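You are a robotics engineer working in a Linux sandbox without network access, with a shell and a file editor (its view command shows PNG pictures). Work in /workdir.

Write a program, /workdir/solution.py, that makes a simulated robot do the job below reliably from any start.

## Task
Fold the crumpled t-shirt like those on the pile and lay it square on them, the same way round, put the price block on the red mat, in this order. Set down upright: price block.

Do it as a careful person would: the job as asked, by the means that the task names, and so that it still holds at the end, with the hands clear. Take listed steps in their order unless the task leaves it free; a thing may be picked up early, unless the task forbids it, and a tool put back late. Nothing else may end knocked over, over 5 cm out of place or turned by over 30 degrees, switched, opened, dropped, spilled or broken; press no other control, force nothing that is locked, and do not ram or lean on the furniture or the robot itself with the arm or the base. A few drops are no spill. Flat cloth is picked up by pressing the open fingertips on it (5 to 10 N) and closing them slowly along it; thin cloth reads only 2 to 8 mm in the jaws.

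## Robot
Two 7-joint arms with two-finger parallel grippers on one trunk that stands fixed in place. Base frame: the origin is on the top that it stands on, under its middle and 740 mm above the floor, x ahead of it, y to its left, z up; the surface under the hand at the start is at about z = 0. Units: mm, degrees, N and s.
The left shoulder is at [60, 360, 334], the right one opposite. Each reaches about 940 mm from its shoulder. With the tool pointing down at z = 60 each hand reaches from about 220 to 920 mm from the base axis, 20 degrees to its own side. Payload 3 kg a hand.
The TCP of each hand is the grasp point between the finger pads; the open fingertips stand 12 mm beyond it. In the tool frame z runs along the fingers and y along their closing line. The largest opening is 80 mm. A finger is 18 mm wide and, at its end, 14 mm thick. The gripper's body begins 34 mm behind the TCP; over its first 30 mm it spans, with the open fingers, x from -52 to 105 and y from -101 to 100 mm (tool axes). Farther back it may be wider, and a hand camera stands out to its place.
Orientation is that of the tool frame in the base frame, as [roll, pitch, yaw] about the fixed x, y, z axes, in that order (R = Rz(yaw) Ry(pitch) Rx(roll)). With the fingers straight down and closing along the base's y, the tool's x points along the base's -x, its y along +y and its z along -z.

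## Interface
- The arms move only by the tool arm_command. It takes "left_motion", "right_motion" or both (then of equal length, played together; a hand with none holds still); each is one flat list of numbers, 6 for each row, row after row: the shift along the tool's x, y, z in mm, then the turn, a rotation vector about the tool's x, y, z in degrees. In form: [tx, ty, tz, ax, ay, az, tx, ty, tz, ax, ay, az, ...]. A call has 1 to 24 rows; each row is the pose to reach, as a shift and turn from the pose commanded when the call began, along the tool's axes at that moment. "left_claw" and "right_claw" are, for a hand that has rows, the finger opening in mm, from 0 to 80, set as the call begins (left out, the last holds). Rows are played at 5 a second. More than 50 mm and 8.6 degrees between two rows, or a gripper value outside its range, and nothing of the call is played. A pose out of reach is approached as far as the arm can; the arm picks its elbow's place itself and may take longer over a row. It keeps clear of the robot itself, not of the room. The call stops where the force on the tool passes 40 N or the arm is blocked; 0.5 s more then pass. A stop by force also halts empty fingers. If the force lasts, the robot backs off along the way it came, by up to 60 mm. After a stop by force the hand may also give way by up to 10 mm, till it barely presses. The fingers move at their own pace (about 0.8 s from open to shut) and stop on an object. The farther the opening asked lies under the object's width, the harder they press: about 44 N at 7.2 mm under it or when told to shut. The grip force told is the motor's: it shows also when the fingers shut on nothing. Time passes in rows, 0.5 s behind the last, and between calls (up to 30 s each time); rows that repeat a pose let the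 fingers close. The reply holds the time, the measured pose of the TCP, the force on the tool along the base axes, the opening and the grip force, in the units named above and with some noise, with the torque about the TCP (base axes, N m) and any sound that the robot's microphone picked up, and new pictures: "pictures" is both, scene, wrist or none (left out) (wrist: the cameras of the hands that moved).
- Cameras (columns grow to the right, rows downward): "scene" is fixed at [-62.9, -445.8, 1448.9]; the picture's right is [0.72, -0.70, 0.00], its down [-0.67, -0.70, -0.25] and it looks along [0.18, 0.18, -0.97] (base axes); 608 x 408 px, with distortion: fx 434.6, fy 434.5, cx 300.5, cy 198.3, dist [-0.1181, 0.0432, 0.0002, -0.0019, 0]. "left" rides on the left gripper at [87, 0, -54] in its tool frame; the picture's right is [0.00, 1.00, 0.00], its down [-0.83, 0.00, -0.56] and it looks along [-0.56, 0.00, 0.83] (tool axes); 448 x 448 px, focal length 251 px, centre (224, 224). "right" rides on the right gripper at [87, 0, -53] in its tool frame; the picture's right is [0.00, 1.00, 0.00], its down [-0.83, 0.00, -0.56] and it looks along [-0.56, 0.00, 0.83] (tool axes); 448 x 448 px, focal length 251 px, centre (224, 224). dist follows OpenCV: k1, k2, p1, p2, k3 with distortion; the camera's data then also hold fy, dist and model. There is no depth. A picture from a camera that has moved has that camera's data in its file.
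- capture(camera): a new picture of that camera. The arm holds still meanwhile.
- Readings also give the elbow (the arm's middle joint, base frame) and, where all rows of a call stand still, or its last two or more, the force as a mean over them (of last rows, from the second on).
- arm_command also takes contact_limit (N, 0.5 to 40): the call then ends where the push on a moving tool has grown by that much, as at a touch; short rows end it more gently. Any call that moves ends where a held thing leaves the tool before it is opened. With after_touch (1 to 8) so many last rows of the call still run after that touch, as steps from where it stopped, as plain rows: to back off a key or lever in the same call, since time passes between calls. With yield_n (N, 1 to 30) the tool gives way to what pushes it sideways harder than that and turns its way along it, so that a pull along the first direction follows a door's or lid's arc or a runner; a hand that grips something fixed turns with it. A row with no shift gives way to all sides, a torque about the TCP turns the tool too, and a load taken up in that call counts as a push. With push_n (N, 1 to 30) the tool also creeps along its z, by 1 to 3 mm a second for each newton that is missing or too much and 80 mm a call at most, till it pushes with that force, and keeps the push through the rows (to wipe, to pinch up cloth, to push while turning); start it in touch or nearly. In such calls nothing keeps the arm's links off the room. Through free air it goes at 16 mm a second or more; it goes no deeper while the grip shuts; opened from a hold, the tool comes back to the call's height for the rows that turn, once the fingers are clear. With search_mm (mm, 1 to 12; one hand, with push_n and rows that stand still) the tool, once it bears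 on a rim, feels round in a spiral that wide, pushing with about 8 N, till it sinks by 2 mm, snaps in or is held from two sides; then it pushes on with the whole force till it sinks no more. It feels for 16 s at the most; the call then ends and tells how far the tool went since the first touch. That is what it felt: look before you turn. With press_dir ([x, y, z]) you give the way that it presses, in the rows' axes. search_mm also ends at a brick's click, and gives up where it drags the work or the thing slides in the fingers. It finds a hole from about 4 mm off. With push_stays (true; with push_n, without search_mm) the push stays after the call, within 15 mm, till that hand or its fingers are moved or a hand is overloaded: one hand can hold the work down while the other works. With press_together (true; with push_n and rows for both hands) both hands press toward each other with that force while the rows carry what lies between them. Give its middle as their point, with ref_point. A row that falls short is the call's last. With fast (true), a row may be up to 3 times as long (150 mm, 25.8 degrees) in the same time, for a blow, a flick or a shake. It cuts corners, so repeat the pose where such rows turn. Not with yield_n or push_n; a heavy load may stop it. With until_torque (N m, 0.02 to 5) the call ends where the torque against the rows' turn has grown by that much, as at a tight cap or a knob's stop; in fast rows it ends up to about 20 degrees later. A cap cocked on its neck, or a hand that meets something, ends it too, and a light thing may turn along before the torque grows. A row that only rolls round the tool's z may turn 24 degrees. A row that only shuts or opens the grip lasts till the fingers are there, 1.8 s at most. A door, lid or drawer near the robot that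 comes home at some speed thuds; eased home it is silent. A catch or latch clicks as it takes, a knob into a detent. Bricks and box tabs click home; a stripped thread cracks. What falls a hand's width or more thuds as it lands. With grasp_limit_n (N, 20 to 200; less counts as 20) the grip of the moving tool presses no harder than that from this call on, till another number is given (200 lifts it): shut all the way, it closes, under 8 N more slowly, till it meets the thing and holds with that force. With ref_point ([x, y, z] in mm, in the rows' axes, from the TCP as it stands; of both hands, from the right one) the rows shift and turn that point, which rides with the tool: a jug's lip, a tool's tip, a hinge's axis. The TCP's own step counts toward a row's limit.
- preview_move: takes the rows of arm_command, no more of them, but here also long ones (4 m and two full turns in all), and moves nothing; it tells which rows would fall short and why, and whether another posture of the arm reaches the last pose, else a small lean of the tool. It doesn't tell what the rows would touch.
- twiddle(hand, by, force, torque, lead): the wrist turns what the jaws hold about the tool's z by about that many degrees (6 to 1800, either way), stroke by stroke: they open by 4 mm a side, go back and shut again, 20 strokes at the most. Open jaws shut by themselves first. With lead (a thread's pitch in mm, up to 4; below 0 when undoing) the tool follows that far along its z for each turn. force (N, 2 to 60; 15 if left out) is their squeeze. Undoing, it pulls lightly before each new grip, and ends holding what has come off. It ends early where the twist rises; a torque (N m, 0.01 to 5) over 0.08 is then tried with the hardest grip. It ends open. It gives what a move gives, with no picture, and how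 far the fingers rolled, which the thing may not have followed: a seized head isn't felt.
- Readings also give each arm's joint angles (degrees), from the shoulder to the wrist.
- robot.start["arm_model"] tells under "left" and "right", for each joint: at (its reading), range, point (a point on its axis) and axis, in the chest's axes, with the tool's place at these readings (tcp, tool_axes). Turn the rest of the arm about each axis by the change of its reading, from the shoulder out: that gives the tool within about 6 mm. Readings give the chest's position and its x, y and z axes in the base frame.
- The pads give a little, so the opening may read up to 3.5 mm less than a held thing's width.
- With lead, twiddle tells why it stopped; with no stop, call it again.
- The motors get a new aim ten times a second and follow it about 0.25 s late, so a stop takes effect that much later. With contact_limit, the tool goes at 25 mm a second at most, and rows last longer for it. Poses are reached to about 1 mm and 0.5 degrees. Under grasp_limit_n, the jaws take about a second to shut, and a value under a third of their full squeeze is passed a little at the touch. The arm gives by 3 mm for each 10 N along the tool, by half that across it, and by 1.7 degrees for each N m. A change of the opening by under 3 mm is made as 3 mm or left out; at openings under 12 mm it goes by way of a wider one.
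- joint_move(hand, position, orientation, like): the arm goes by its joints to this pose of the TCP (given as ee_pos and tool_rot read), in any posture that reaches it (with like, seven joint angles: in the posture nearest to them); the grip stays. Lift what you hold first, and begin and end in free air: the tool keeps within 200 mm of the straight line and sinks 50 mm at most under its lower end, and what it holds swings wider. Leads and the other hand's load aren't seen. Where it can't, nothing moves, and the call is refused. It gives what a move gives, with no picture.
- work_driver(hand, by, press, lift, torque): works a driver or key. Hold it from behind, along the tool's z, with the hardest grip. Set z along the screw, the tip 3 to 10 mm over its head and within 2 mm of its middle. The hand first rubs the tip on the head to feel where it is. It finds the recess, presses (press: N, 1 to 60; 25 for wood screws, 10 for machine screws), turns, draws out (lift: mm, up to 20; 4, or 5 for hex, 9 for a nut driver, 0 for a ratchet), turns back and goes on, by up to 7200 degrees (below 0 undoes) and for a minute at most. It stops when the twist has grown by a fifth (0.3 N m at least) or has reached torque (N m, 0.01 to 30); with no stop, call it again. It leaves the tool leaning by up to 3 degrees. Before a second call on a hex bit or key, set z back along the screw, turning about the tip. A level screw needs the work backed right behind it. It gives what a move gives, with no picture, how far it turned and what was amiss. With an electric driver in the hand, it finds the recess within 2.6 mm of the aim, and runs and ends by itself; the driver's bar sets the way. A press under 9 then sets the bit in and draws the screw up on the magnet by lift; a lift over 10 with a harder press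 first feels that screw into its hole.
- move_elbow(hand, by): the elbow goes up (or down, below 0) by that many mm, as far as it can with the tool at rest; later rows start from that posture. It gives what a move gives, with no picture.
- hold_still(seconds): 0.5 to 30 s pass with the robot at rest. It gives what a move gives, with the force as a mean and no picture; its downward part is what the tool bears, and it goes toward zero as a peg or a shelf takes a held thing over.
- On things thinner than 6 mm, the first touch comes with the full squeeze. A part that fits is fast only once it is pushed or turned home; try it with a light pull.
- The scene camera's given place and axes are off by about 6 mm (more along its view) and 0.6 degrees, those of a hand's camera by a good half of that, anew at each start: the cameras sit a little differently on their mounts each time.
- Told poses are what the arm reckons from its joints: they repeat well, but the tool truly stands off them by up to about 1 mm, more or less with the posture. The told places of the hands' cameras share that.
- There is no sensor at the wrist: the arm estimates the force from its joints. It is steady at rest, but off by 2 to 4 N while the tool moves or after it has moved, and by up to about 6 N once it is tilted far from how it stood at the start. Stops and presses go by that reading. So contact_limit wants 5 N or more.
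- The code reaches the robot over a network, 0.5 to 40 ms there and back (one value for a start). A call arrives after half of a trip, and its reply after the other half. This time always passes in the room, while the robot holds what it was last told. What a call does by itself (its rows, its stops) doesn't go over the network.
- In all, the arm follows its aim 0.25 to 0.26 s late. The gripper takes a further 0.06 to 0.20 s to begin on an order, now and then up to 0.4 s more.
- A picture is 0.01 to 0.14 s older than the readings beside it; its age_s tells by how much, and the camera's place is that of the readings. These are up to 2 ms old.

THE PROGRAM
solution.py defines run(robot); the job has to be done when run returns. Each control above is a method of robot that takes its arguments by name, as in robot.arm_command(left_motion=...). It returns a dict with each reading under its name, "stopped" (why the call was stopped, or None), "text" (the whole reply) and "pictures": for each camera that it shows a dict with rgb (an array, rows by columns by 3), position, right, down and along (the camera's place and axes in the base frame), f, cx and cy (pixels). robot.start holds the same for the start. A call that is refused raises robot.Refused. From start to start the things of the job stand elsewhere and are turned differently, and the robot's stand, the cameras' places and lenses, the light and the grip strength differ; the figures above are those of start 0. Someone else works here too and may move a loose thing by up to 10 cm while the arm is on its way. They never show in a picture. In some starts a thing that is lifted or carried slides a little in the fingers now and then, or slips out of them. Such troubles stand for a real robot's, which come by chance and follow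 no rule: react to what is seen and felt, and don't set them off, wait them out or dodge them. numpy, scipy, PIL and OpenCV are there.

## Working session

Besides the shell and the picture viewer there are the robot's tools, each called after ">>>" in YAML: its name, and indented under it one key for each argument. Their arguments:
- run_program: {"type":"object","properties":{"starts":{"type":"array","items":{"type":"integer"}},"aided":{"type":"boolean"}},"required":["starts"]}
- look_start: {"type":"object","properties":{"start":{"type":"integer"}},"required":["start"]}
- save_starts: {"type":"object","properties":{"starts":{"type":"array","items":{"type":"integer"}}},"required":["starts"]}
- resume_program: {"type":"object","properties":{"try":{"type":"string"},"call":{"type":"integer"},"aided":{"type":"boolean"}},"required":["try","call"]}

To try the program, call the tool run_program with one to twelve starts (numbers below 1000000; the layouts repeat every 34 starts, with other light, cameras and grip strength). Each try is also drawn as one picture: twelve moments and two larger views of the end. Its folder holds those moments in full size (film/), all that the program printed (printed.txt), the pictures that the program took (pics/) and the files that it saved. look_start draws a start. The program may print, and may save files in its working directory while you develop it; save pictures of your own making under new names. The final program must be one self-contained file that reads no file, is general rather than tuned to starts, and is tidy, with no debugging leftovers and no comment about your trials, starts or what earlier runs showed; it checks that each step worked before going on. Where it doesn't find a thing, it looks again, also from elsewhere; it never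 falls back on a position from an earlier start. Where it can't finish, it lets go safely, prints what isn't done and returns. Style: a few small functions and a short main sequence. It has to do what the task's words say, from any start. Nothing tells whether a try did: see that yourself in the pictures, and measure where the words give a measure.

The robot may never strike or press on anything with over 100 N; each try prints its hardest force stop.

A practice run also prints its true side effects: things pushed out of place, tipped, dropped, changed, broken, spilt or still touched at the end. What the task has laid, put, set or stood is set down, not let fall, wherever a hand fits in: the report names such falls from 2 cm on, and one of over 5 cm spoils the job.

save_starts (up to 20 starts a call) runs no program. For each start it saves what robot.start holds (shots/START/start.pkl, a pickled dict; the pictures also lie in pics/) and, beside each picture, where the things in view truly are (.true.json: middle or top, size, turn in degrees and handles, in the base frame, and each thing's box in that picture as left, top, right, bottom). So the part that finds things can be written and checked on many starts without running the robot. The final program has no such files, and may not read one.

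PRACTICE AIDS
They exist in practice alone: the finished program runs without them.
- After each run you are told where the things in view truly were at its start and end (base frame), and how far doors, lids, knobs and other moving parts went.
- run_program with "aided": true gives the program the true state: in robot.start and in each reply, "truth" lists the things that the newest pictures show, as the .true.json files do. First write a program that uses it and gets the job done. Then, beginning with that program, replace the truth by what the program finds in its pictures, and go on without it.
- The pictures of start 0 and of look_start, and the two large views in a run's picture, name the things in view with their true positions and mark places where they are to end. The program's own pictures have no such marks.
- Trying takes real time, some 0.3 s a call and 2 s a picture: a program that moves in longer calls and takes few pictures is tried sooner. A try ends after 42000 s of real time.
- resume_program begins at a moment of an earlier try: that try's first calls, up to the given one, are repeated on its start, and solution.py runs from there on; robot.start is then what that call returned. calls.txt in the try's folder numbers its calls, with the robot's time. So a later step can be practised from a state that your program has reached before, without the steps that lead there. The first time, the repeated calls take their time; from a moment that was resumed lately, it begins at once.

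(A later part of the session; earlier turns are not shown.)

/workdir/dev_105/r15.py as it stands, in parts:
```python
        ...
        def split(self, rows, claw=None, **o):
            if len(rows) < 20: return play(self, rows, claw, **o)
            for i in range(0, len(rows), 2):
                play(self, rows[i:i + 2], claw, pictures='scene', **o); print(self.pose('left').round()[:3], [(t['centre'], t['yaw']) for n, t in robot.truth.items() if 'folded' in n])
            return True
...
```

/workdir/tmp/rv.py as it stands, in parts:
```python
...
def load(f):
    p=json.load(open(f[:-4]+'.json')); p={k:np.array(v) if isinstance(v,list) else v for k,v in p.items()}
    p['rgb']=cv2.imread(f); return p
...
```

View /workdir/tmp/v.jpg

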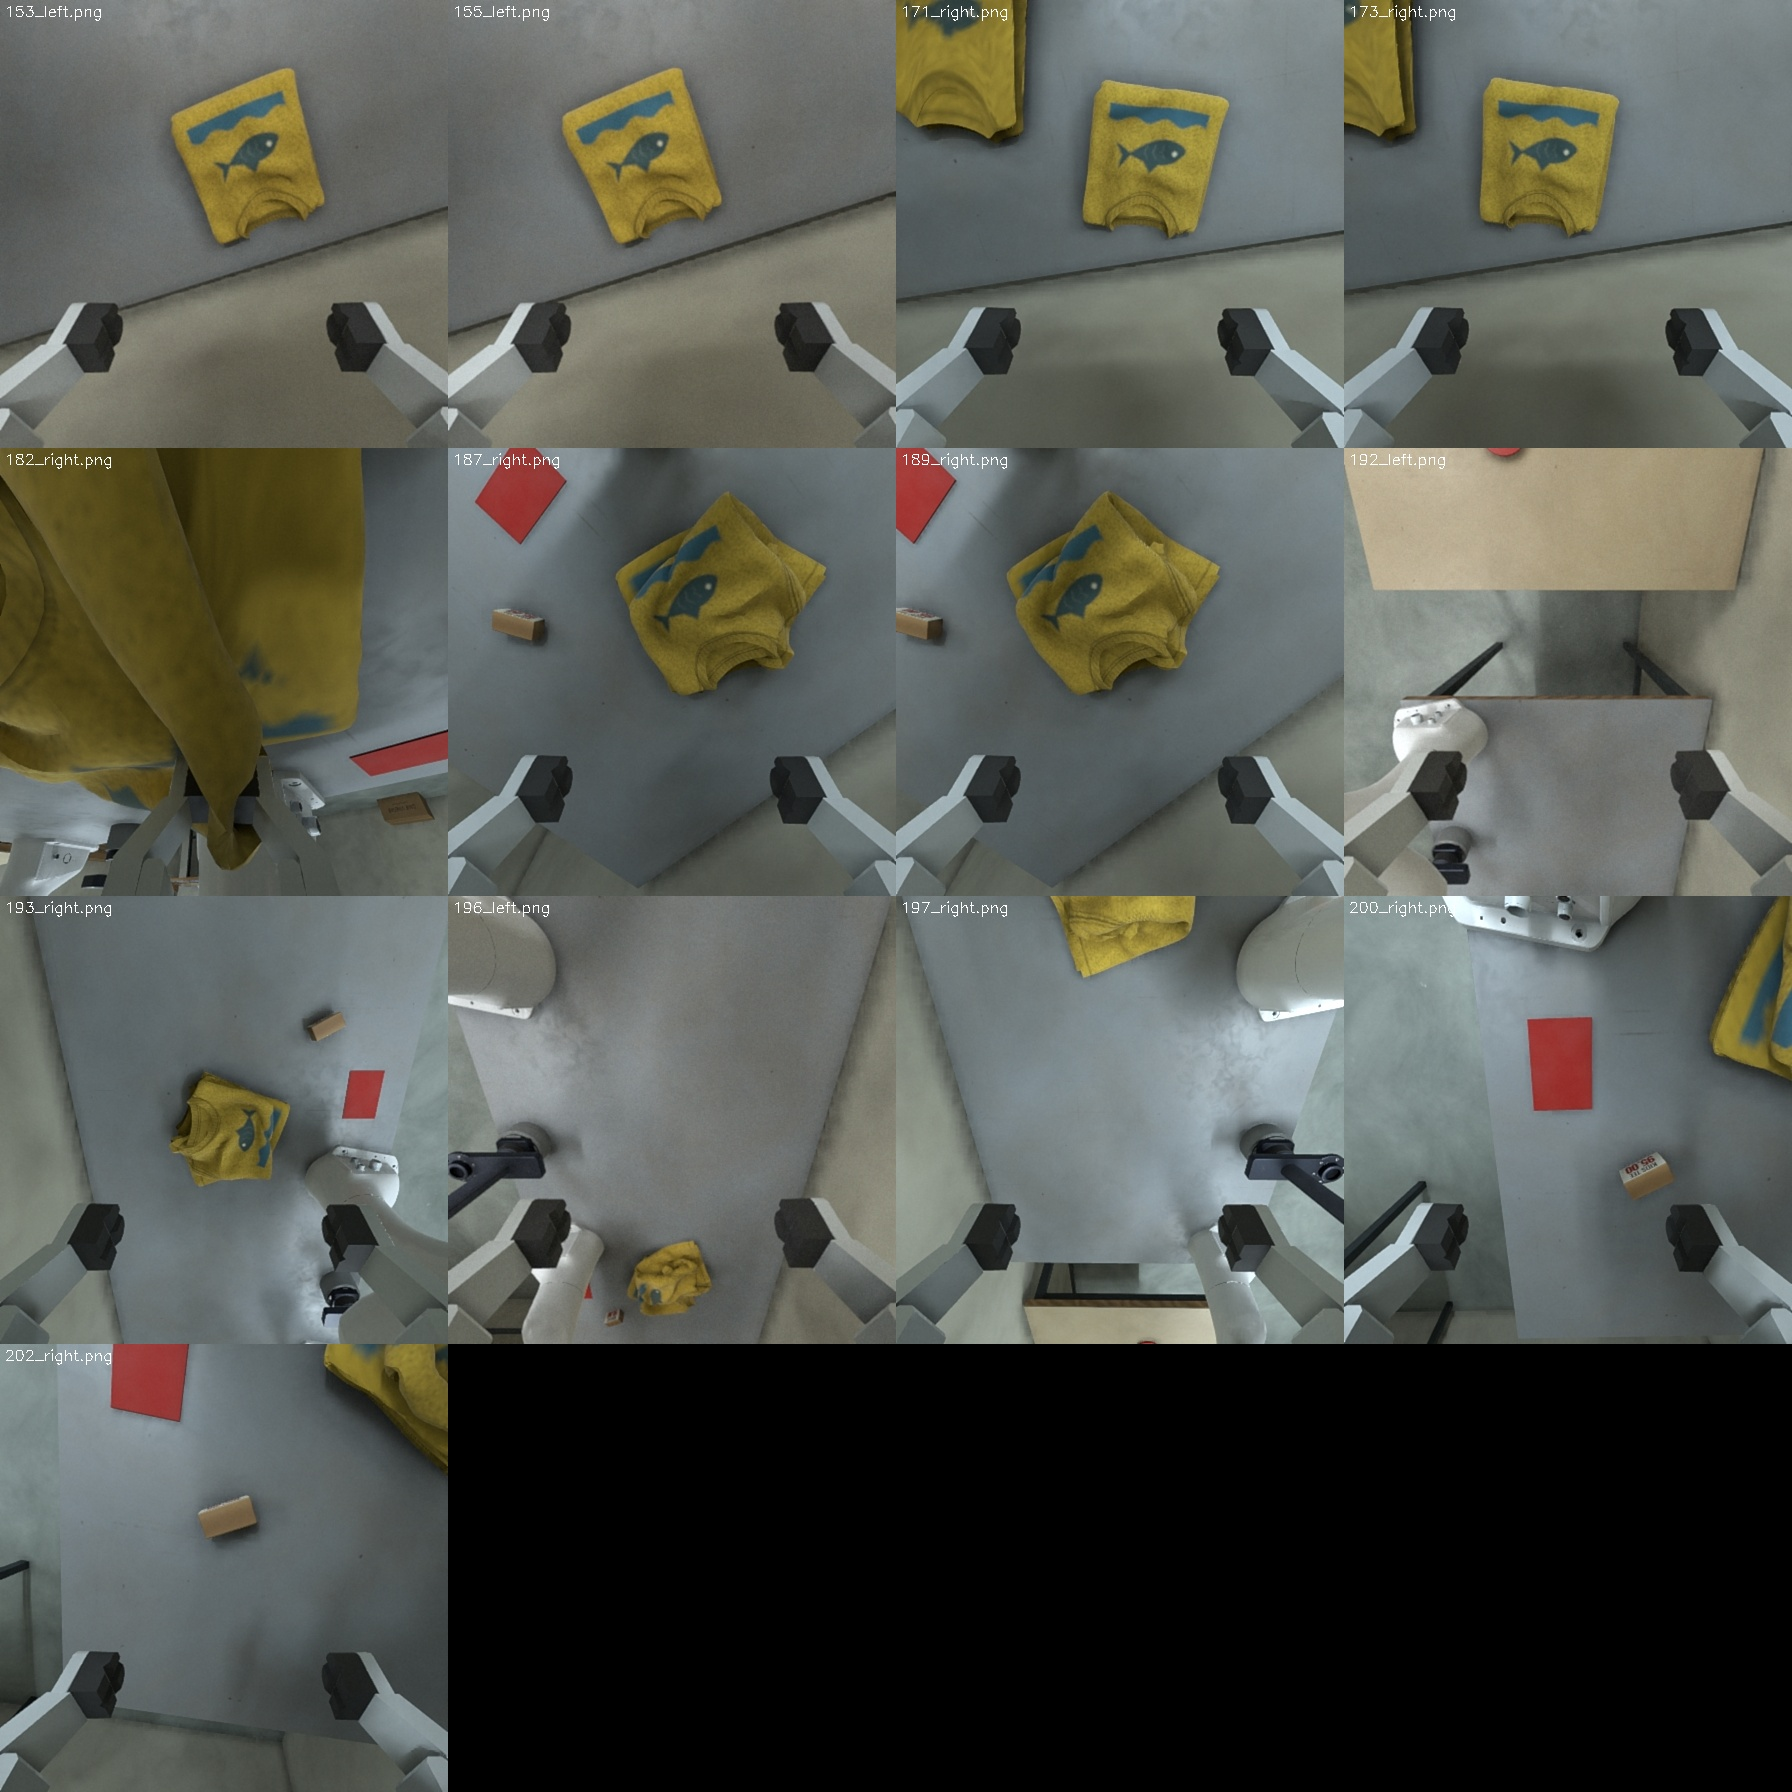

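```bash
cd /workdir && cat dev/r17.py; cat dev/mk.sh; cat dev/h_log.py; grep -l "draw" runs/*/printed.txt | wc -l; grep -n "CLOTH\|^PULLS\|^HARM\|^DRAG" dev/a_geo.py
```

```text
def run(robot):
    robot = Spy(robot)
    arms = Arms(robot)
    site = Site.__new__(Site)
    site.front, site.blocks, site.draped, site.bench = 419, [], False, Frame((8, GAP), 0)
    ROOM['behind'] = min(ROOM['behind'], site.front - TABLE[0] + 15)
    site.pile = measure_folded(arms, np.array([128, 636.]))
    site.shirt = outline(arms, site).mean(axis=0)
    try:
        retried(arms, stack, site)
        print(lies_square(arms, site))
    except Failed as failure:
        print(failure)
#!/bin/sh
# mk.sh runfile : builds solution.py for practice
cd /workdir; cat dev/a_geo.py dev/b_see.py dev/c_steps.py dev/h_log.py "$@" > solution.py; python3 -m py_compile solution.py


# ---------------------------------------------------------------- harness
import time, pickle, json
LOG = open('log.txt', 'w')
def log(*a): print(*a, file=LOG, flush=True)
MOUNTS = {h: [0, 0, 0] for h in HANDS}
class Spy:
    def __init__(s, robot):
        s.r = robot; s.start = robot.start; s.Refused = robot.Refused; s.t0 = time.time(); s.n = 0; s.truth = {}
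        s.note(robot.start); globals()['VARIANT'] = [int(b) for b in format(int(robot.start['pictures']['left']['rgb'].sum()) % 4, '02b')] if robot.start.get('pictures') and 'left' in robot.start['pictures'] else [0, 0]
        if 'left_ee_pos' not in s.start: s.start = s.hold_still(seconds=0.5)
        if s.start['time_s'] > 1:
            s.start = dict(s.start, pictures={h: h for h in HANDS}); globals()['mount_error'] = lambda h: np.array(MOUNTS[h], float)
    def note(s, rep):
        for t in rep.get('truth') or []:
            k = t['name'] + (str(int(t['centre'][2] > 20)) if 'folded' in t['name'] else '') if 'centre' in t else t['name']
            tag = {'folded yellow t-shirt1': 'truepile', 'price block': 'trueblock'}.get(k)
            if tag and (k not in s.truth or norm(np.subtract(t['centre'], s.truth[k]['centre'])) > 2): log(tag, (*t['centre'][:2], wrap(t['yaw'] + 90)))
            s.truth[k] = t
    def __getattr__(s, name):
        def call(**kw):
            try: rep = getattr(s.r, name)(**kw)
            except s.Refused as e: s.n += 1; log(s.n, name, 'REFUSED', kw.get('hand'), np.round(kw.get('position', 0)), np.round(kw.get('like', 0)), str(e)[:60]); raise
            s.n += 1; s.note(rep)
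            if name == 'preview_move':
                if 'short' in rep['text']: log(s.n, 'preview', rep['text'][:200].replace('\n', ' | '))
            elif name == 'capture':
                t = [t for t in rep.get('truth') or [] if t['name'] == 'yellow t-shirt']
                log(s.n, 'shot', kw['camera'], [(np.array(k['own_corners']).astype(int).tolist(), k['neck'], k['lies_open'], k['top_z']) for k in t])
            else:
                rows = max([len(v) // 6 for k, v in kw.items() if 'motion' in k] + [0])
                log(s.n, name[:3], rows, ','.join(k for k in kw if 'motion' not in k and 'claw' not in k) if name != 'joint_move' else kw['hand'][0], 't=%.1f' % rep['time_s'], 'real=%.0f' % (time.time() - s.t0), (rep.get('stopped') or '').replace('stopped in', 'STOP').replace('the force on the tool', 'force')[:75],
                    *['%s(%d %d %d) F%d o%s j%d,%d,%d,%d' % (h[0], *np.round(rep[h + '_ee_pos']), round(rep[h + '_contact_force'][2]), rep[h + '_opening'], *rep[h + '_joint angles'][1:5]) for h in HANDS])
                extra = [l for l in rep['text'].split('\n') if not l.startswith(('left_', 'right_', 'chest', 'time_s', 'stopped', 'left joints', 'right joints', 'stops so far'))]
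                if extra and name != 'move_elbow': log('    ', str(extra)[:300])
            return rep
        return call
def true_sleeves(t):
    z = lambda p: complex(p[0], p[1])
    a, b = z(t['own_corners'][2]), z(t['own_corners'][3]); A, B = complex(137, -206), complex(145, -22)
    return [np.array([w.real, w.imag]) for w in (a + (w - A) * (b - a) / (B - A) for w in (complex(120, -8), complex(128, -212)))]
def show(f): return '%s %.1f' % (f.origin.round(), f.angle) + (' %.0fx%.0f top %.0f' % (f.length, f.width, f.top) if hasattr(f, 'top') else '')

def why(stations, pile):
    rows = divided([over(stations[0])] + stations + [over(stations[-1])], 30)
    best = None
    F = faults({h: np.array([r[h] for r in rows]) for h in rows[0]}, pile); i = norm(F, axis=1).argmax()
    B = 'h- h+ cam h0 h1 h2 el f1 f2 f3 wr'.split()
    N = [h[0] + ':' + n for h in rows[0] for n in ['j%d' % k for k in range(1, 8)] + [a + '.' + b for a in 'table ahead behind pole Lfoot Rfoot pile'.split() for b in B]] + ['arms.' + b for b in B]
    return '' if norm(F[i]) < 25 else 'row %d/%d %s %s' % (i, len(rows), [(N[k], int(F[i, k])) for k in np.argsort(-F[i])[:3]], [np.round(p).astype(int).tolist() for p in rows[i].values()])
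2
22:CLOTH = 1.2             # the least opening that shut jaws show with cloth in them
47:PULLS = (-180, -152, -140, -120, -87, -70, 0, 70, 87, 120, 135, 152, 180)
48:HARM = (20, 0, 9, 25, 25, 110, 300, 110, 45, 45, 5, 0, 20)
49:DRAG = (1, 9, 11, 2, -2, -2, 0, 2, 2, 0, -5, -3, 1)
280:        return hand in self.shut() and self.opening(hand) >= CLOTH
```

```bash
cd /workdir && sed -n 1,408p dev/a_geo.py
```

```text
"""Fold the crumpled t-shirt, lay it on the pile, and put the price block on the red mat.

A station holds a pose for one hand or both. A hand's pose is (x, y, z, yaw, lean x, lean y): yaw is the heading that its
camera looks toward, the jaws close across it, and the fingers lean from straight down by so many degrees toward x and y.
"""
import re
from contextlib import suppress
from itertools import permutations, product

import cv2
import numpy as np
from numpy.linalg import norm
from scipy import ndimage
from scipy.optimize import least_squares
from scipy.spatial.transform import Rotation

HANDS = ('left', 'right')
SIDE = {'left': 1, 'right': -1}
SHOULDER = {hand: np.array([60.0, 360.0 * SIDE[hand]]) for hand in HANDS}
POLE = np.zeros(2)      # the camera pole on the robot's trunk
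TIP = 12                # mm from the TCP to the fingertips
CLOTH = 1.2             # the least opening that shut jaws show with cloth in them
UPPER, FORE = 326.6, 392.8          # lengths of the upper arm and the forearm
KINKS = (14.6, 12.1)                # how far each of them is cranked, in degrees
# The joint angles to keep within; the second keeps the elbows from reaching far behind the robot.
JOINTS = np.array([(-150, 150), (-52, 90), (-1, 1), (60, 164), (-1, 1), (-20, 170), (-200, 110)]).T
# Balls that enclose a hand, in its tool frame, and the radii of these and of the balls on the wrist and forearm.
HAND = np.array([(0, -68, -67), (0, 68, -67), (82, 0, -60), (0, 0, -67), (0, 0, -135), (0, 0, -215)])
RADII = np.array([40, 40, 35, 42, 52, 62, 62, 55, 58, 66, 80])
# The rim of the gripper's body, where it begins behind the fingers.
BODY = np.array([(x, y, -34) for x in (-45, 0, 45) for y in (-101, -50, 0, 50, 101)] + [(105, y, -34) for y in (-25, 25)])
AHEAD = 675                         # no part of an arm goes farther ahead than this,
ROOM = {'behind': -255}             # nor farther back than this, unless the table itself does
GAP = -166                          # the middle of the gap between the pole and the right arm's foot
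TABLE = (740, 1040)                 # the table's depth, and how far to the side it is used
PADS = np.array([0, 31.5, 104.9])           # the finger pads' place before a rightly mounted hand camera
FINGER_ROW = 284        # the hand's own fingers fill a wrist picture from this row on
# The feet of the pole and of the arms, as circles.
FEET = [((0, 0), 50)] + [((x, y * side), radius) for x, y, radius in ((60, 360, 73), (60, 435, 18), (-20, 360, 84)) for side in (1, -1)]
# Colours, as lowest hue, highest hue and least saturation.
YELLOW, PRINT, WOOD, RED = (36, 65, 0.42), (150, 215, 0.2), (14, 35, 0.22), (345, 372, 0.4)
BLOCK, MAT = (60, 30, 34), (110, 75, 3)     # length, width and height
FLAT = np.array([437, 322])                 # the flat shirt with its collar, without its sleeves
STRIP = 425                                 # the length of the shirt with both sides folded in
# Directions to tow the folded shirt in, counted from its collar; how ill it keeps its shape in each;
# and how far to the left of its middle its drag then acts.
PULLS = (-180, -152, -140, -120, -87, -70, 0, 70, 87, 120, 135, 152, 180)
HARM = (20, 0, 9, 25, 25, 110, 300, 110, 45, 45, 5, 0, 20)
DRAG = (1, 9, 11, 2, -2, -2, 0, 2, 2, 0, -5, -3, 1)
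RIM = np.array([p for p in product(np.linspace(-0.5, 0.5, 9), repeat=2) if max(map(abs, p)) == 0.5])


class Failed(Exception):
    """A step did not work."""


# ---------------------------------------------------------------- geometry

def first(option):
    return option[0]


def way(angle):
    return np.array([np.cos(np.radians(angle)), np.sin(np.radians(angle))])


def heading(vector):
    return np.degrees(np.arctan2(vector[1], vector[0]))


def wrap(angle):
    return (angle + 180) % 360 - 180


class Frame:
    """Axes on the table: s runs toward the heading `angle`, t to the left of it."""

    def __init__(self, origin, angle):
        self.origin, self.angle = np.array(origin, float), angle
        self.axes = np.array([way(angle), way(angle + 90)])

    def at(self, s, t=0.0):
        return self.origin + np.array([s, t]) @ self.axes

    def of(self, points):
        return (points - self.origin) @ self.axes.T


def route(start, goal, bend=None, count=8):
    """Frames from one frame to another, on a curve that leans toward the place `bend`."""
    bend = (start.origin + goal.origin) / 2 if bend is None else bend
    return [Frame((1 - k) ** 2 * start.origin + 2 * k * (1 - k) * bend + k ** 2 * goal.origin,
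                  start.angle + k * wrap(goal.angle - start.angle)) for k in np.linspace(0, 1, count)]


def cramp(places, least):
    """How much nearer than `least` these places for a hand are to the pole or an arm's foot."""
    return np.maximum(least - norm(np.array(places)[:, None] - [POLE, *SHOULDER.values()], axis=2), 0).sum()


def rotation(pose):
    upright = Rotation.from_euler('xz', pose[..., [3, 3]] * [0, 1] + 180, degrees=True)
    return Rotation.from_rotvec(pose[..., [5, 4, 4]] * [1, -1, 0], degrees=True) * upright


def shifted(station, by):
    return {hand: pose + np.r_[by, 0, 0, 0] for hand, pose in station.items()}


def raised(station, by):
    return shifted(station, (0, 0, by))


def backed(pose, by):
    """The pose drawn back along the fingers."""
    return pose - np.r_[rotation(pose).apply([0, 0, by]), 0, 0, 0]


def apart(a, b):
    """How far two poses are apart, counted in steps of 12 mm or 4 degrees."""
    return max(norm(a[:3] - b[:3]) / 12, np.degrees((rotation(a).inv() * rotation(b)).magnitude()) / 4)


def wrist_turn(hand, xy, yaw):
    """The yaw equal to `yaw` that lies nearest the middle of the wrist's range at xy."""
    middle = heading(xy - SHOULDER[hand]) - 45 * SIDE[hand]
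    return middle + wrap(yaw - middle)


def ring(point, centre, least, most=np.inf):
    """The nearest place to `point` that is between least and most from `centre`."""
    distance = norm(point - centre) + 1e-9
    return centre + (point - centre) * np.clip(distance, least, most) / distance


def skeleton(hand, poses):
    """For each pose, roughly: the joint angles with the elbow straight up, and the middles of the arm's balls."""
    tool, shoulder = rotation(poses).as_matrix(), np.r_[SHOULDER[hand], 334]
    balls = poses[:, None, :3] + HAND @ tool.transpose(0, 2, 1)
    top = poses[:, :3] - 207 * tool[:, :, 2] - shoulder
    turn = heading(top.T)
    pitch = heading([-tool[:, 2, 2], (tool[:, :2, 2].T * way(turn)).sum(axis=0)])
    wrist = np.array([norm(top[:, :2], axis=1), top[:, 2]]) - 88 * way(pitch)
    reach = np.clip(norm(wrist, axis=0), 100, 715)
    lift = heading(wrist) + np.degrees(np.arccos((UPPER ** 2 + reach ** 2 - FORE ** 2) / (2 * UPPER * reach)))
    bend = np.degrees(np.arccos((reach ** 2 - UPPER ** 2 - FORE ** 2) / (2 * UPPER * FORE))) + sum(KINKS) + reach - norm(wrist, axis=0)
    tilt, elbow = 90 - KINKS[0] - lift, UPPER * way(lift)
    arm = []
    for part, inward in ((0, 0), (0.05, 70), (0.3, 35), (0.6, 0), (1, 0)):
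        out, up = wrist + part * (elbow - wrist)
        arm.append(shoulder + np.r_[out * way(turn) + inward * way(turn - 90 * SIDE[hand]), [up]].T)
    joints = [-SIDE[hand] * turn, tilt, 0 * turn, bend, 0 * turn, 180 - pitch - tilt - bend, SIDE[hand] * (poses[:, 3] - turn)]
    return np.transpose(joints), np.hstack([balls, np.stack(arm, axis=1)])


def faults(poses, pile=None):
    """For rows of poses: how far, in mm, the arms would pass each of their limits or cut into each other or what is round them."""
    parts, bodies = [], []
    for hand, rows in poses.items():
        joints, balls = skeleton(hand, np.atleast_2d(rows))
        parts += [2.5 * abs(joints - np.clip(joints, *JOINTS)), 3 * (RADII + 15 - balls[..., 2]), 3 * (RADII + balls[..., 0] - AHEAD),
                  RADII - balls[..., 0] + ROOM['behind'], RADII + 35 - norm(balls[..., :2] - POLE, axis=-1)]
        parts += [np.minimum(RADII + (80 if owner == hand else 94) - norm(balls[..., :2] - foot, axis=-1), 430 - balls[..., 2])
                  for owner, foot in SHOULDER.items()]
        if pile:
            parts.append(3 * (RADII + 10 - norm(np.maximum([pile.gap(balls[..., :2]), balls[..., 2] - pile.top - 9], 0), axis=0)))
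        bodies.append(balls)
    if len(bodies) == 2:
        parts.append((RADII[:, None] + RADII + 35 - norm(bodies[0][:, :, None] - bodies[1][:, None], axis=-1)).max(axis=2))
    return np.maximum(np.hstack(parts), 0)


def strain(poses, pile=None):
    return norm(faults(poses, pile), axis=1).max()


def eased(stations, level=0, pile=None, steady=1):
    """The stations with the hands leaned as little and as evenly as frees them of strain.

    At the first `level` stations no lean along a closing line is added, so that both fingertips still reach the table.
    The more `steady`, the less the lean across that line changes; such a change twists the cloth in the jaws.
    """
    plain = np.array([list(station.values()) for station in stations])
    axes = np.stack([way(plain[..., 3] + quarter) for quarter in (0, 90)])
    axes[1, :, :level] = 0

    def posed(leans):
        added = np.einsum('...sha,axsh->...shx', leans, axes)
        return plain + np.concatenate([np.zeros(added.shape[:-1] + (4,)), added], axis=-1)

    def misfits(rows):
        leans = rows.reshape(len(rows), len(plain), -1, 2)
        poses = posed(leans).reshape(-1, *plain.shape[1:])
        parts = faults(dict(zip(stations[0], poses.transpose(1, 0, 2))), pile), leans * [0.5, 1.2], np.diff(leans, axis=1) * [steady, 1]
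        return np.hstack([part.reshape(len(rows), -1) for part in parts])

    size = 2 * plain[..., 0].size
    best = least_squares(lambda x: misfits(x[None])[0], np.zeros(size), lambda x: (misfits(x + np.eye(size)) - misfits(x[None])).T,
                         bounds=(-42, 42), x_scale=10, ftol=0.003, max_nfev=15).x
    return [dict(zip(stations[0], poses)) for poses in posed(best.reshape(len(plain), -1, 2))]


def leaned(station):
    return eased([station])[0]


def divided(stations, step):
    """Rows through the stations (each a pose for every hand), at most `step` mm and 8 degrees apart."""
    rows = []
    for a, b in zip(stations, stations[1:]):
        count = max(max(norm(b[h][:3] - a[h][:3]) / step, norm(b[h][3:] - a[h][3:]) / 7.5, 1) for h in b)
        count = int(np.ceil(count))
        rows += [{h: a[h] + (b[h] - a[h]) * i / count for h in b} for i in range(1, count + 1)]
    return rows


def swing(hand, start, goal):
    """Poses on the way that a hand takes round its shoulder when the arm goes by its joints."""
    ends = [pose[:2] - SHOULDER[hand] for pose in (start, goal)]
    poses = np.linspace(start, goal, 16)
    poses[:, :2] = SHOULDER[hand] + (np.linspace(*map(norm, ends), 16) * way(np.linspace(*map(heading, ends), 16))).T
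    return poses


def stops(hand, start, goal):
    """The poses that take a hand to the goal. An arc that is wide, or bulges toward a wall ahead, is cut into smaller ones."""
    arc = swing(hand, start, goal)
    fronts = (skeleton(hand, arc)[1][..., 0] + RADII).max(axis=1)
    bulge = fronts - max(fronts[0], fronts[-1], AHEAD - 50)
    if bulge.max() < 12 and norm(arc[8, :2] - (start[:2] + goal[:2]) / 2) < 180 or norm(start[:2] - goal[:2]) < 120:
        return [goal]
    middle = leaned({hand: arc[8] - [max(bulge[8], 0), 0, 0, 0, 0, 0]})[hand]
    return stops(hand, start, middle) + stops(hand, middle, goal)


def rest(hand):
    return np.array([330, 640 * SIDE[hand], 480, -90 * SIDE[hand], 0, 15 * SIDE[hand]], float)


def over(station, by=100):
    """The station raised, its hands drawn away from each other, from the pole and from the other arm's foot."""
    station = raised(station, by)
    middle, spread = np.mean([pose[:2] for pose in station.values()], axis=0), 100 * (len(station) - 1)
    for _, (hand, pose) in product(range(3), station.items()):
        pose[:2] = ring(ring(ring(pose[:2], middle, spread), SHOULDER[hand] * [1, -1], 300), POLE, 215)
    return leaned(station)


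# ---------------------------------------------------------------- the arms

class Arms:
    def __init__(self, robot):
        self.robot, self.reading, self.claws = robot, robot.start, {}
        self.mounts = {hand: mount_error(robot.start['pictures'][hand]) for hand in HANDS}

    def shots(self, hands=HANDS):
        """A picture from each of the hands, with its camera's place put right."""
        pictures = [self.robot.capture(camera=hand)['pictures'][hand] for hand in hands]
        return [{**p, 'position': p['position'] + self.mounts[hand] @ np.array([p['right'], p['down'], p['along']])}
                for hand, p in zip(hands, pictures)]

    def pose(self, hand):
        turn = Rotation.from_euler('xyz', self.reading[hand + '_tool_rot'], degrees=True)
        fingers = turn.apply([0, 0, 1])
        lean = way(heading(fingers)) * np.degrees(np.arccos(np.clip(-fingers[2], -1, 1)))
        upright = Rotation.from_rotvec([-lean[1], lean[0], 0], degrees=True) * turn
        place = np.array(self.reading[hand + '_ee_pos'], float)
        return np.r_[place, wrist_turn(hand, place[:2], heading(upright.apply([-1, 0, 0]))), lean]

    def poses(self, hands=HANDS):
        return {hand: self.pose(hand) for hand in hands}

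    def opening(self, hand):
        return self.reading[hand + '_opening']

    def shut(self):
        return [hand for hand in HANDS if self.claws.get(hand + '_claw') == 0]

    def holds(self, hand):
        return hand in self.shut() and self.opening(hand) >= CLOTH

    def motions(self, rows):
        """The rows as arm_command takes them: shifts and turns along the tools' present axes."""
        result = {}
        for hand, now in self.poses(rows[0]).items():
            back = rotation(now).inv()
            shifts = back.apply([row[hand][:3] - now[:3] for row in rows])
            turns = np.array([(back * rotation(row[hand])).as_rotvec(degrees=True) for row in rows])
            for last, turn in zip(turns, turns[1:]):
                if norm(turn - last) > 180:
                    turn -= 360 * turn / norm(turn)
            result[hand + '_motion'] = np.hstack([shifts, turns]).ravel().tolist()
        return result

    def shortfall(self, stations):
        """How far the arms would fall short of the stations, in mm or in thirds of a degree."""
        some = [stations[i] for i in np.unique(np.linspace(0, len(stations) - 1, 24).round().astype(int))]
        text = self.robot.preview_move(**self.motions(some))['text']
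        misses = [max(float(mm), 3 * float(turn), 1) for mm, turn in re.findall(r'short by ([\d.]+) mm and ([\d.]+)', text)]
        return max(misses, default=np.inf) if 'short' in text else 0

    def play(self, rows, claw=None, **options):
        """Play the rows; tell whether the hands got to the last one."""
        claws = {} if claw is None else {
            hand + '_claw': float(min(width, 80)) for hand, width in zip(rows[0], np.broadcast_to(claw, len(rows[0])))}
        self.claws.update(claws)
        for start in range(0, len(rows), 24):
            part = rows[start:start + 24]
            self.reading = self.robot.arm_command(**self.motions(part), **claws, **options)
            if self.reading['stopped'] or any(apart(self.pose(h), pose) > 1 for h, pose in part[-1].items()):
                return False
        return True

    def move(self, stations, step=45, **options):
        if not self.play(divided([self.poses(stations[0])] + stations, step), **options):
            raise Failed('an arm did not get there: %s' % (self.reading['stopped'] or 'out of reach'))

    def travel(self, goal):
        """Take the hands to the goal one at a time, by their joints. One that has no goal, or is in the way, goes to rest."""
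        goal = {hand: goal.get(hand, rest(hand)) for hand in HANDS}
        orders = [[(a, a_to), (b, b_to), (b, goal[b]), (a, goal[a])] for a, b in permutations(HANDS)
                  for a_to, b_to in ((goal[a], goal[b]), (rest(a), goal[b]), (rest(a), rest(b)))]
        for order in sorted(orders, key=self.crowding):
            with suppress(self.robot.Refused):
                if all(self.reach(hand, pose) for hand, pose in order):
                    return
        raise Failed('there is no free way for the arms')

    def draw_in(self):
        """Bring a hand that is far out in toward its shoulder, so that it sweeps no wide arc."""
        for hand, pose in self.poses().items():
            if norm(pose[:2] - SHOULDER[hand]) > 480:
                with suppress(self.robot.Refused):
                    self.reach(hand, np.r_[ring(pose[:2], SHOULDER[hand], 0, 430), max(pose[2], 400), pose[3], 0, 0])

    def crowding(self, order):
        now, total = self.poses(), 0
        for hand, pose in order:
            if abs(pose - now[hand]).max() > 3:
                legs = [now[hand], *stops(hand, now[hand], pose)]
                arc = np.vstack([swing(hand, *leg) for leg in zip(legs, legs[1:])])
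                total += 5 + strain({**{h: np.tile(p, (len(arc), 1)) for h, p in now.items()}, hand: arc})
            now[hand] = pose
        return total

    def reach(self, hand, pose):
        """Go to the pose by the joints; tell whether the hand got there."""
        for stop in stops(hand, self.pose(hand), pose):
            if abs(stop - self.pose(hand)).max() > 3:
                self.reading = self.robot.joint_move(
                    hand=hand, position=stop[:3].tolist(), orientation=rotation(stop).as_euler('xyz', degrees=True).tolist(),
                    like=skeleton(hand, stop[None])[0][0].tolist())
                if 'force' in (self.reading['stopped'] or ''):
                    raise Failed('the %s arm has met something' % hand)
        return abs(pose - self.pose(hand)).max() < 8

    def jaws(self, hands, width, **options):
        self.play([self.poses(hands)], claw=width, **options)

    def let_go(self):
        """Lower what a hand still holds until it touches, open the jaws and lift the hands."""
        holding = list(filter(self.holds, HANDS))
        for z, options in ((140, {}), (20, {'contact_limit': 8})) if holding else ():
            now = self.poses(holding)
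            low = leaned({hand: np.r_[pose[:2], min(pose[2], z), pose[3:]] for hand, pose in now.items()})
            self.play(divided([now, low], 30), **options)
        low = {hand: pose for hand, pose in self.poses().items() if pose[2] < 200}
        if low:
            self.play([raised(low, 3)] * 4 + [raised(low, 35)], claw=[self.opening(hand) + 20 for hand in low])
            self.play(divided([self.poses(low), over(low)], 35), claw=80)
        self.jaws(HANDS, 80)

    def start_on(self, ways):
        """Hover over the start of the easiest of the ways that the arms can follow, and return its stations."""
        least, best = 8.5, None
        for _, stations in sorted(ways, key=first)[:6]:
            with suppress(Failed):
                self.travel(over(stations[0]))
                short = self.shortfall(stations + [over(stations[-1])])
                if short == 0:
                    return stations
                if short < least:
                    least, best = short, stations
        if best is None:
            raise Failed('the arms cannot reach there')
        self.travel(over(best[0]))
        return best


def ways_along(tracks, pile, level=1, steady=1, most=70):
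    """The ways to share out tracks among the hands; each is a measure of its effort and a list of stations.

    A track is a list of (x, y, z, closing direction, lean toward it). At its first `level` points both fingertips touch down.
    No way strains the arms more than `most`.
    """
    options = []
    for hands, flips in product(permutations(HANDS, len(tracks)), product((90, -90), repeat=len(tracks))):
        yaws = [wrist_turn(h, t[0][:2], t[0][3] + flip) - t[0][3] for h, t, flip in zip(hands, tracks, flips)]
        stations = eased([{h: np.r_[p[:3], p[3] + yaw, p[4] * way(p[3])] for h, p, yaw in zip(hands, points, yaws)}
                          for points in zip(*tracks)], level, pile, steady)
        rows = divided([over(stations[0])] + stations + [over(stations[-1])], 30)
        rows = {hand: np.array([row[hand] for row in rows]) for hand in hands}
        worst = strain(rows, pile)
        effort = worst + sum(norm(stations[0][h][4:]) + norm(rows[h][:, 4:], axis=1).max()
                             + 0.04 * norm(rows[h][0, :2] - SHOULDER[h]) for h in hands) / 2
        options.append((effort, worst, stations))
    log('  ways', [(list(o[2][0])[0][0], round(o[0]), round(o[1])) for o in sorted(options, key=first)[:3]], why(min(options, key=first)[2], pile))
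    return [(effort, stations) for effort, worst, stations in options if worst < most]
```

```bash
cd /workdir && ls runs/*/log.txt | wc -l; cat > tmp/sidep.py <<'EOF'
import glob,re,sys
for f in sorted(glob.glob('runs/*/log.txt')):
    n=int(f.split('/')[1][:3])
    if n<int(sys.argv[1]): continue
    L=open(f).read().split('\n')
    for i,l in enumerate(L):
        if l.startswith('draw ') and abs(int(l.split()[1]))<123:
            ops=[];sq='';reb=0
            for m in L[i+1:i+45]:
                if m.startswith('draw '): break
                if m.startswith('REBITE'): reb+=1
                if m.startswith('square'): sq=m; break
                if ' arm ' in m:
                    o=[float(x) for x in re.findall(r' o([\d.]+)',m)]
                    if min(o)<17: ops.append(min(o))
            print(f[5:-8],'L%d'%(int(f.split('start')[1].split('/')[0].split('_')[0])%34) if 'start' in f else '',l[5:],ops[:5],'REB'*reb,sq[7:])
EOF
python3 tmp/sidep.py 55 | tail -70
```

```text
371
055_start155 L19 -107 [-15. -51.] 64 [6.1, 6.1]  [-96. -95.] [99. 92.]
055_start157 L21 -68 [ 16. -52.] 65 [7.0, 6.8]  [-103.  -91.] [100.  95.]
055_start158 L22 -106 [-14. -49.] 64 [7.0, 6.6]  [ -99. -100.] [99. 87.]
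055_start161 L25 -102 [-12. -55.] 63 [7.9, 7.7]  [-103. -102.] [103.  90.]
055_start167 L31 113 [-29.  54.] 66 [6.2, 6.1]  [-108. -102.] [107. 108.]
062_start175 L5 -77 [  9. -55.] 63 [9.0, 8.0]  [-112. -114.] [101.  90.]
062_start202 L32 -92 [ -3. -50.] 62 [7.3, 7.0]  [-98. -94.] [115.  91.]
062_start203 L33 -88 [ -0. -55.] 62 [6.2, 6.2]  [-106.  -99.] [99. 90.]
063_start209 L5 -78 [  8. -54.] 63 [1.9, 5.3, 2.6, 2.6] REBREB [-106.  -88.] [107. 109.]
063_start214 L10 -97 [ -9. -64.] 62 [6.7, 6.4]  [-100. -108.] [104.  93.]
063_start216 L12 -102 [-13. -60.] 63 [6.1, 5.9]  [ -99. -104.] [105.  93.]
063_start225 L21 -68 [ 16. -53.] 65 [7.6, 7.1]  [-109.  -99.] [108.  94.]
063_start227 L23 -77 [  8. -52.] 63 [7.2, 7.0]  [-105.  -92.] [103.  97.]
063_start235 L31 116 [-28.  54.] 66 [6.4, 6.2]  [-106.  -99.] [100.  97.]
063_start236 L32 -93 [ -5. -59.] 62 [7.3, 7.3]  [ -95. -100.] [108.  98.]
063_start237 L33 -87 [  0. -54.] 62 [6.5, 6.2]  [-111.  -93.] [96. 92.]
064_start241 L3 -111 [-20. -54.] 65 [7.4, 7.0]  [ -96. -102.] [113.  96.]
064_start243 L5 -87 [ -0. -52.] 62 [6.2, 5.4]  [-115.  -90.] [101. 140.]
064_start250 L12 -102 [-12. -55.] 63 [8.2, 7.8]  [ -94. -100.] [115. 103.]
064_start261 L23 -88 [ -0. -53.] 62 [7.2, 7.0]  [-104. -103.] [98. 86.]
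064_start270 L32 -93 [ -5. -53.] 62 [8.4, 8.4]  [-93. -97.] [112. 104.]
064_start271 L33 -88 [ -0. -53.] 62 [7.4, 7.1]  [-105.  -96.] [100.  94.]
065_start243 L5 -83 [  2. -42.] 72 [10.4, 9.9]  [-104.  -92.] [99. 96.]
066_start277 L5 -88 [ -1. -42.] 72 [8.8, 8.0]  [-100.  -94.] [99. 94.]
066_start281 L9 -87 [ -0. -41.] 72 [7.1, 6.8]  [-97. -90.] [103.  91.]
066_start284 L12 -102 [ -9. -40.] 73 [8.6, 8.3]  [-101. -100.] [100.  90.]
066_start303 L31 116 [-22.  45.] 76 [7.3, 6.6]  [-102.  -88.] [105. 110.]
066_start304 L32 -92 [ -4. -49.] 72 [10.3, 9.9]  [-104. -103.] [101.  94.]
066_start305 L33 -87 [ -0. -47.] 72 [6.4, 6.4]  [-104. -103.] [98. 98.]
071_start320 L14 -107 [-12. -39.] 75 [8.4, 8.4]  [-98. -96.] [104.  85.]
071_start329 L23 -83 [  3. -48.] 72 [8.5, 8.3]  [-105. -101.] [104.  92.]
071_start331 L25 -102 [-10. -45.] 73 [8.6, 8.3]  [ -90. -102.] [105.  94.]
071_start337 L31 116 [-21.  41.] 76 [7.9, 7.5]  [-103.  -99.] [102.  98.]
071_start339 L33 -88 [ -0. -45.] 72 [7.3, 7.1]  [-110. -108.] [99. 88.]
072_start388 L14 -108 [-15. -49.] 64 [6.7, 6.6]  [ -97. -102.] [100.  87.]
072_start399 L25 -102 [-12. -56.] 63 [7.0, 7.0]  [-102. -107.] [102.  89.]
072_start405 L31 117 [-24.  47.] 66 [7.8, 7.0]  [-102.  -95.] [103.  95.]
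073_start413 L5 -88 [  0. -54.] 72 [7.2, 7.2]  [-101. -104.] [104. 102.]
073_start418 L10 -98 [ -7. -45.] 67 [8.6, 8.3]  [-100.  -97.] [103.  86.]
073_start420 L12 -103 [-12. -53.] 63 [9.1, 8.9]  [ -98. -105.] [104.  86.]
073_start440 L32 -92 [ -3. -46.] 72 [8.8, 8.6]  [-103. -103.] [107.  93.]
073_start441 L33 -87 [  0. -46.] 72 [10.5, 10.2]  [-116. -103.] [93. 90.]
077_start447 L5 -87 [  0. -43.] 72 [8.4, 8.2, 8.2, 8.2]  [-107.  -96.] [95. 90.]
077_start451 L9 -87 [  0. -37.] 77 [9.8, 9.5, 9.5, 9.4]  [-96. -97.] [108.  86.]
077_start452 L10 -98 [ -7. -45.] 67 [8.8, 8.0, 8.0, 8.2]  [-100.  -95.] [99. 86.]
077_start454 L12 -103 [-13. -59.] 63 [6.0, 5.8, 5.8, 5.8]  [ -98. -108.] [ 95. 142.]
077_start465 L23 -83 [  4. -49.] 72 [8.3, 8.1, 8.1, 8.1]  [-104. -103.] [106.  97.]
077_start473 L31 117 [-26.  50.] 66 [7.8, 7.6, 7.3, 7.3]  [-101.  -87.] [103. 106.]
077_start475 L33 -92 [ -3. -44.] 72 [8.1, 7.7, 7.7, 7.7]  [-104. -105.] [93. 87.]
081_start485 L9 -87 [  0. -43.] 72 [8.4, 8.0, 8.0, 8.0]  [-104. -105.] [101.  96.]
081_start486 L10 -98 [ -7. -46.] 67 [7.3, 7.0, 7.0, 7.0]  [-96. -93.] [108.  96.]
081_start488 L12 -102 [-11. -51.] 63 [7.2, 6.8, 6.8, 6.8]  [ -99. -104.] [101.  91.]
081_start499 L23 -88 [ -0. -43.] 72 [8.3, 7.8, 7.8, 8.0]  [-110.  -95.] [ 94. 103.]
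081_start501 L25 -102 [-12. -52.] 63 [8.9, 8.2, 8.2, 8.4]  [ -96. -100.] [108.  94.]
081_start507 L31 111 [-22.  55.] 68 [4.4, 4.6, 4.2, 4.2, 4.2] REBREB [-101. -102.] [99. 96.]
081_start508 L32 -88 [ -0. -45.] 72 [7.4, 7.0, 7.0, 7.0]  [-105.  -83.] [ 99. 101.]
```

```bash
cd /workdir && cat > solution.py <<'EOF'
def run(robot):
    print({k: v for k, v in robot.start.items() if k.startswith('right') and 'joint' not in k})
EOF
sed -n 140,156p runs/105_start1057/calls.txt; head -5 runs/105_start1057/calls.txt; wc -l runs/105_start1057/calls.txt
```

```text
140 251.9 s joint_move
141 252.0 s capture
142 253.7 s joint_move
143 253.7 s capture
144 259.8 s joint_move
145 259.8 s preview_move
146 262.5 s arm_command
147 263.2 s arm_command
148 264.8 s arm_command
149 270.1 s arm_command
150 271.2 s arm_command
151 271.2 s capture
152 272.6 s arm_command
153 275.1 s arm_command
154 276.4 s arm_command
155 281.5 s joint_move
156 281.5 s capture
1 1.5 s joint_move
2 6.2 s joint_move
3 8.2 s joint_move
4 8.3 s capture
5 8.3 s capture
183 runs/105_start1057/calls.txt
```

>>> resume_program:
  try: "105_start1057"
  call: 148

```text
start 1057: the program ran to its end; ended at 265 s after 0 calls; force stops 0; side effects: shop shirt is still touched; picture: runs/106_start1057/film.png
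truly, at the start (base frame, mm): yellow t-shirt middle [166.0, -113.0, 28.0], its own corners (two of the hem, then the upper outer ends) [[109.0, -80.0, 2.0], [114.0, -171.0, 2.0], [137.0, -206.0, 1.0], [145.0, -22.0, 1.0]], the middle of its top edge [256.0, -159.0, 2.0], 20% lying open; price block middle [132.0, -719.0, 17.0], turned -151.0 degrees; red mat top [25.0, -575.0, 3.0], turned -90.0 degrees
truly, at the end (base frame, mm): yellow t-shirt middle [515.0, -274.0, 14.0], its own corners (two of the hem, then the upper outer ends) [[606.0, -278.0, 10.0], [588.0, -334.0, 16.0], [495.0, -295.0, 5.0], [509.0, -239.0, 10.0]], the middle of its top edge [614.0, -309.0, 3.0], 26% lying open; price block middle [132.0, -719.0, 17.0], turned -151.0 degrees; folded yellow t-shirt middle [327.0, -513.0, 10.0], turned -111.0 degrees; folded yellow t-shirt middle [318.0, -515.0, 31.0], turned -109.0 degrees
{'right_ee_pos': [483.9, -320.4, 21.0], 'right_tool_rot': [-173.4, 12.7, -38.6], 'right_contact_force': [2.4, 0.2, 8.6], 'right_mean force': [1.37, -0.68, 6.84], 'right_torque': [0.05, -0.2, 0.33], 'right_opening': 5.9, 'right_gripper_force': 15.8, 'right_elbow': [260.0, -378.1, 592.1]}
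```

```bash
cd /workdir && cp tmp/final_105.py solution.py && cat > tmp/sh2.py <<'EOF'
import sys,glob,cv2,json,numpy as np
ims=[]
for d in sys.argv[1:]:
    d=glob.glob('runs/'+d+'*')[0]
    fs=sorted(f for f in glob.glob(d+'/pics/*.png') if '/000_' not in f); Z=[json.load(open(f[:-4]+'.json'))['position'][2] for f in fs]
    pairs=[i for i in range(len(fs)-1) if fs[i][-9:]==fs[i+1][-9:] and 385<Z[i]<425 and 385<Z[i+1]<425]
    i=pairs[-1]
    im=cv2.imread(fs[i])[30:300,90:360]; im=cv2.resize(im,(620,620),interpolation=cv2.INTER_CUBIC); cv2.putText(im,d[5:],(4,16),0,.5,(255,255,255),1); ims.append(im)
while len(ims)%3: ims.append(np.zeros_like(ims[0]))
cv2.imwrite('tmp/v.jpg',np.vstack([np.hstack(ims[i:i+3]) for i in range(0,len(ims),3)]))
EOF
python3 tmp/sh2.py 105_start1059 105_start1063 105_start1064 105_start1061 105_start1056 105_start1062; cat tmp/pk4.py; cat dev/r16.py
```

```text
# pk4.py RUN..: without a log: pull, pushed estimate and where the shirt came to lie
exec(open('tmp/end.py').read().split("ims=[]")[0])
ims=[]
for d in [d for r in sys.argv[1:] for d in sorted(glob.glob(f'runs/{r}*'))]:
    fs=sorted(f for f in glob.glob(d+'/pics/*.png') if '/000_' not in f); Z=[json.load(open(f[:-4]+'.json'))['position'][2] for f in fs]
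    mo={h:mount_error(load(d+'/pics/000_%s.png'%h)) for h in HANDS}
    def ld(f):
        p=load(f); p['position']=p['position']+mo['left' if 'left' in f else 'right']@np.array([p['right'],p['down'],p['along']]); return p
    pairs=[]; i=0; idx=[]
    while i<len(fs)-1:
        if fs[i][-9:]==fs[i+1][-9:] and 385<Z[i]<425 and 385<Z[i+1]<425: pairs.append([ld(f) for f in fs[i:i+2]]); idx.append(i); i+=1
        i+=1
    try:
        pile=meas(pairs[0],aim(pairs[0]))
        for P in pairs[1:-1]:
            if norm(aim(P)-pile.origin)<110: pile=meas(P,pile.origin)
        pk=meas(pairs[-2],aim(pairs[-2]),pile); whole=meas(pairs[-1],pile.origin)
    except Exception as e: continue
    pull=wrap(heading(pile.origin-pk.origin)-pile.angle); est=None
    if idx[-1]-idx[-2]==3:
        p=ld(fs[idx[-1]-1])
        class A: shots=lambda s,h:[p]; shut=lambda s:0
        est=round(pile.of(pushed(A(),pile,np.sign(pull)))[1]); pl=Plan([p],pile.origin,200,z=.65*pile.top); im=show(pl,pl.seen&(pl.saturation<.3),1.5)
        cv2.polylines(im,[np.array([px(pl,pile.at(*(pile.size/2*q)),1.5) for q in ((1,1),(1,-1),(-1,-1),(-1,1))])],True,(0,0,255)); cv2.putText(im,d[-3:]+' %d'%est,(4,14),0,.45,(255,255,255),1); ims.append(im)
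    sh=whole.plan.nearest(whole.plan.cloth()&(whole.plan.heights(110)>whole.top-17),pile.origin,15000); st=pile.of(whole.plan.xy[sh]); lo,hi=np.percentile(st,[.3,99.7],axis=0)
    print(d[5:],'L%d'%(int(d.split('start')[1])%34),'pull %d'%pull,'pushed',est,'mid',((lo+hi)/2).round(),'turn %.0f'%((box(st)[0].angle+45)%90-45),'size',(hi-lo).round(),'pk',pk.size.round(),'%.0f'%wrap(pk.angle-pile.angle))
if ims: sheet(ims,1900)


def run(robot):
    robot = Spy(robot)
    arms = Arms(robot)
    site = Site.__new__(Site)
    site.front, site.blocks, site.draped, site.bench = 419, [], False, Frame((8, GAP), 0)
    ROOM['behind'] = min(ROOM['behind'], site.front - TABLE[0] + 15)
    site.pile = measure_folded(arms, np.array([128, 636.]))
    try:
        site.shirt = until(is_halved, fold_half, arms, site, outline(arms, site)).mean(axis=0)
        tucked(arms, site, measure_packet(arms, site))
    except Failed as failure:
        print(failure)
```

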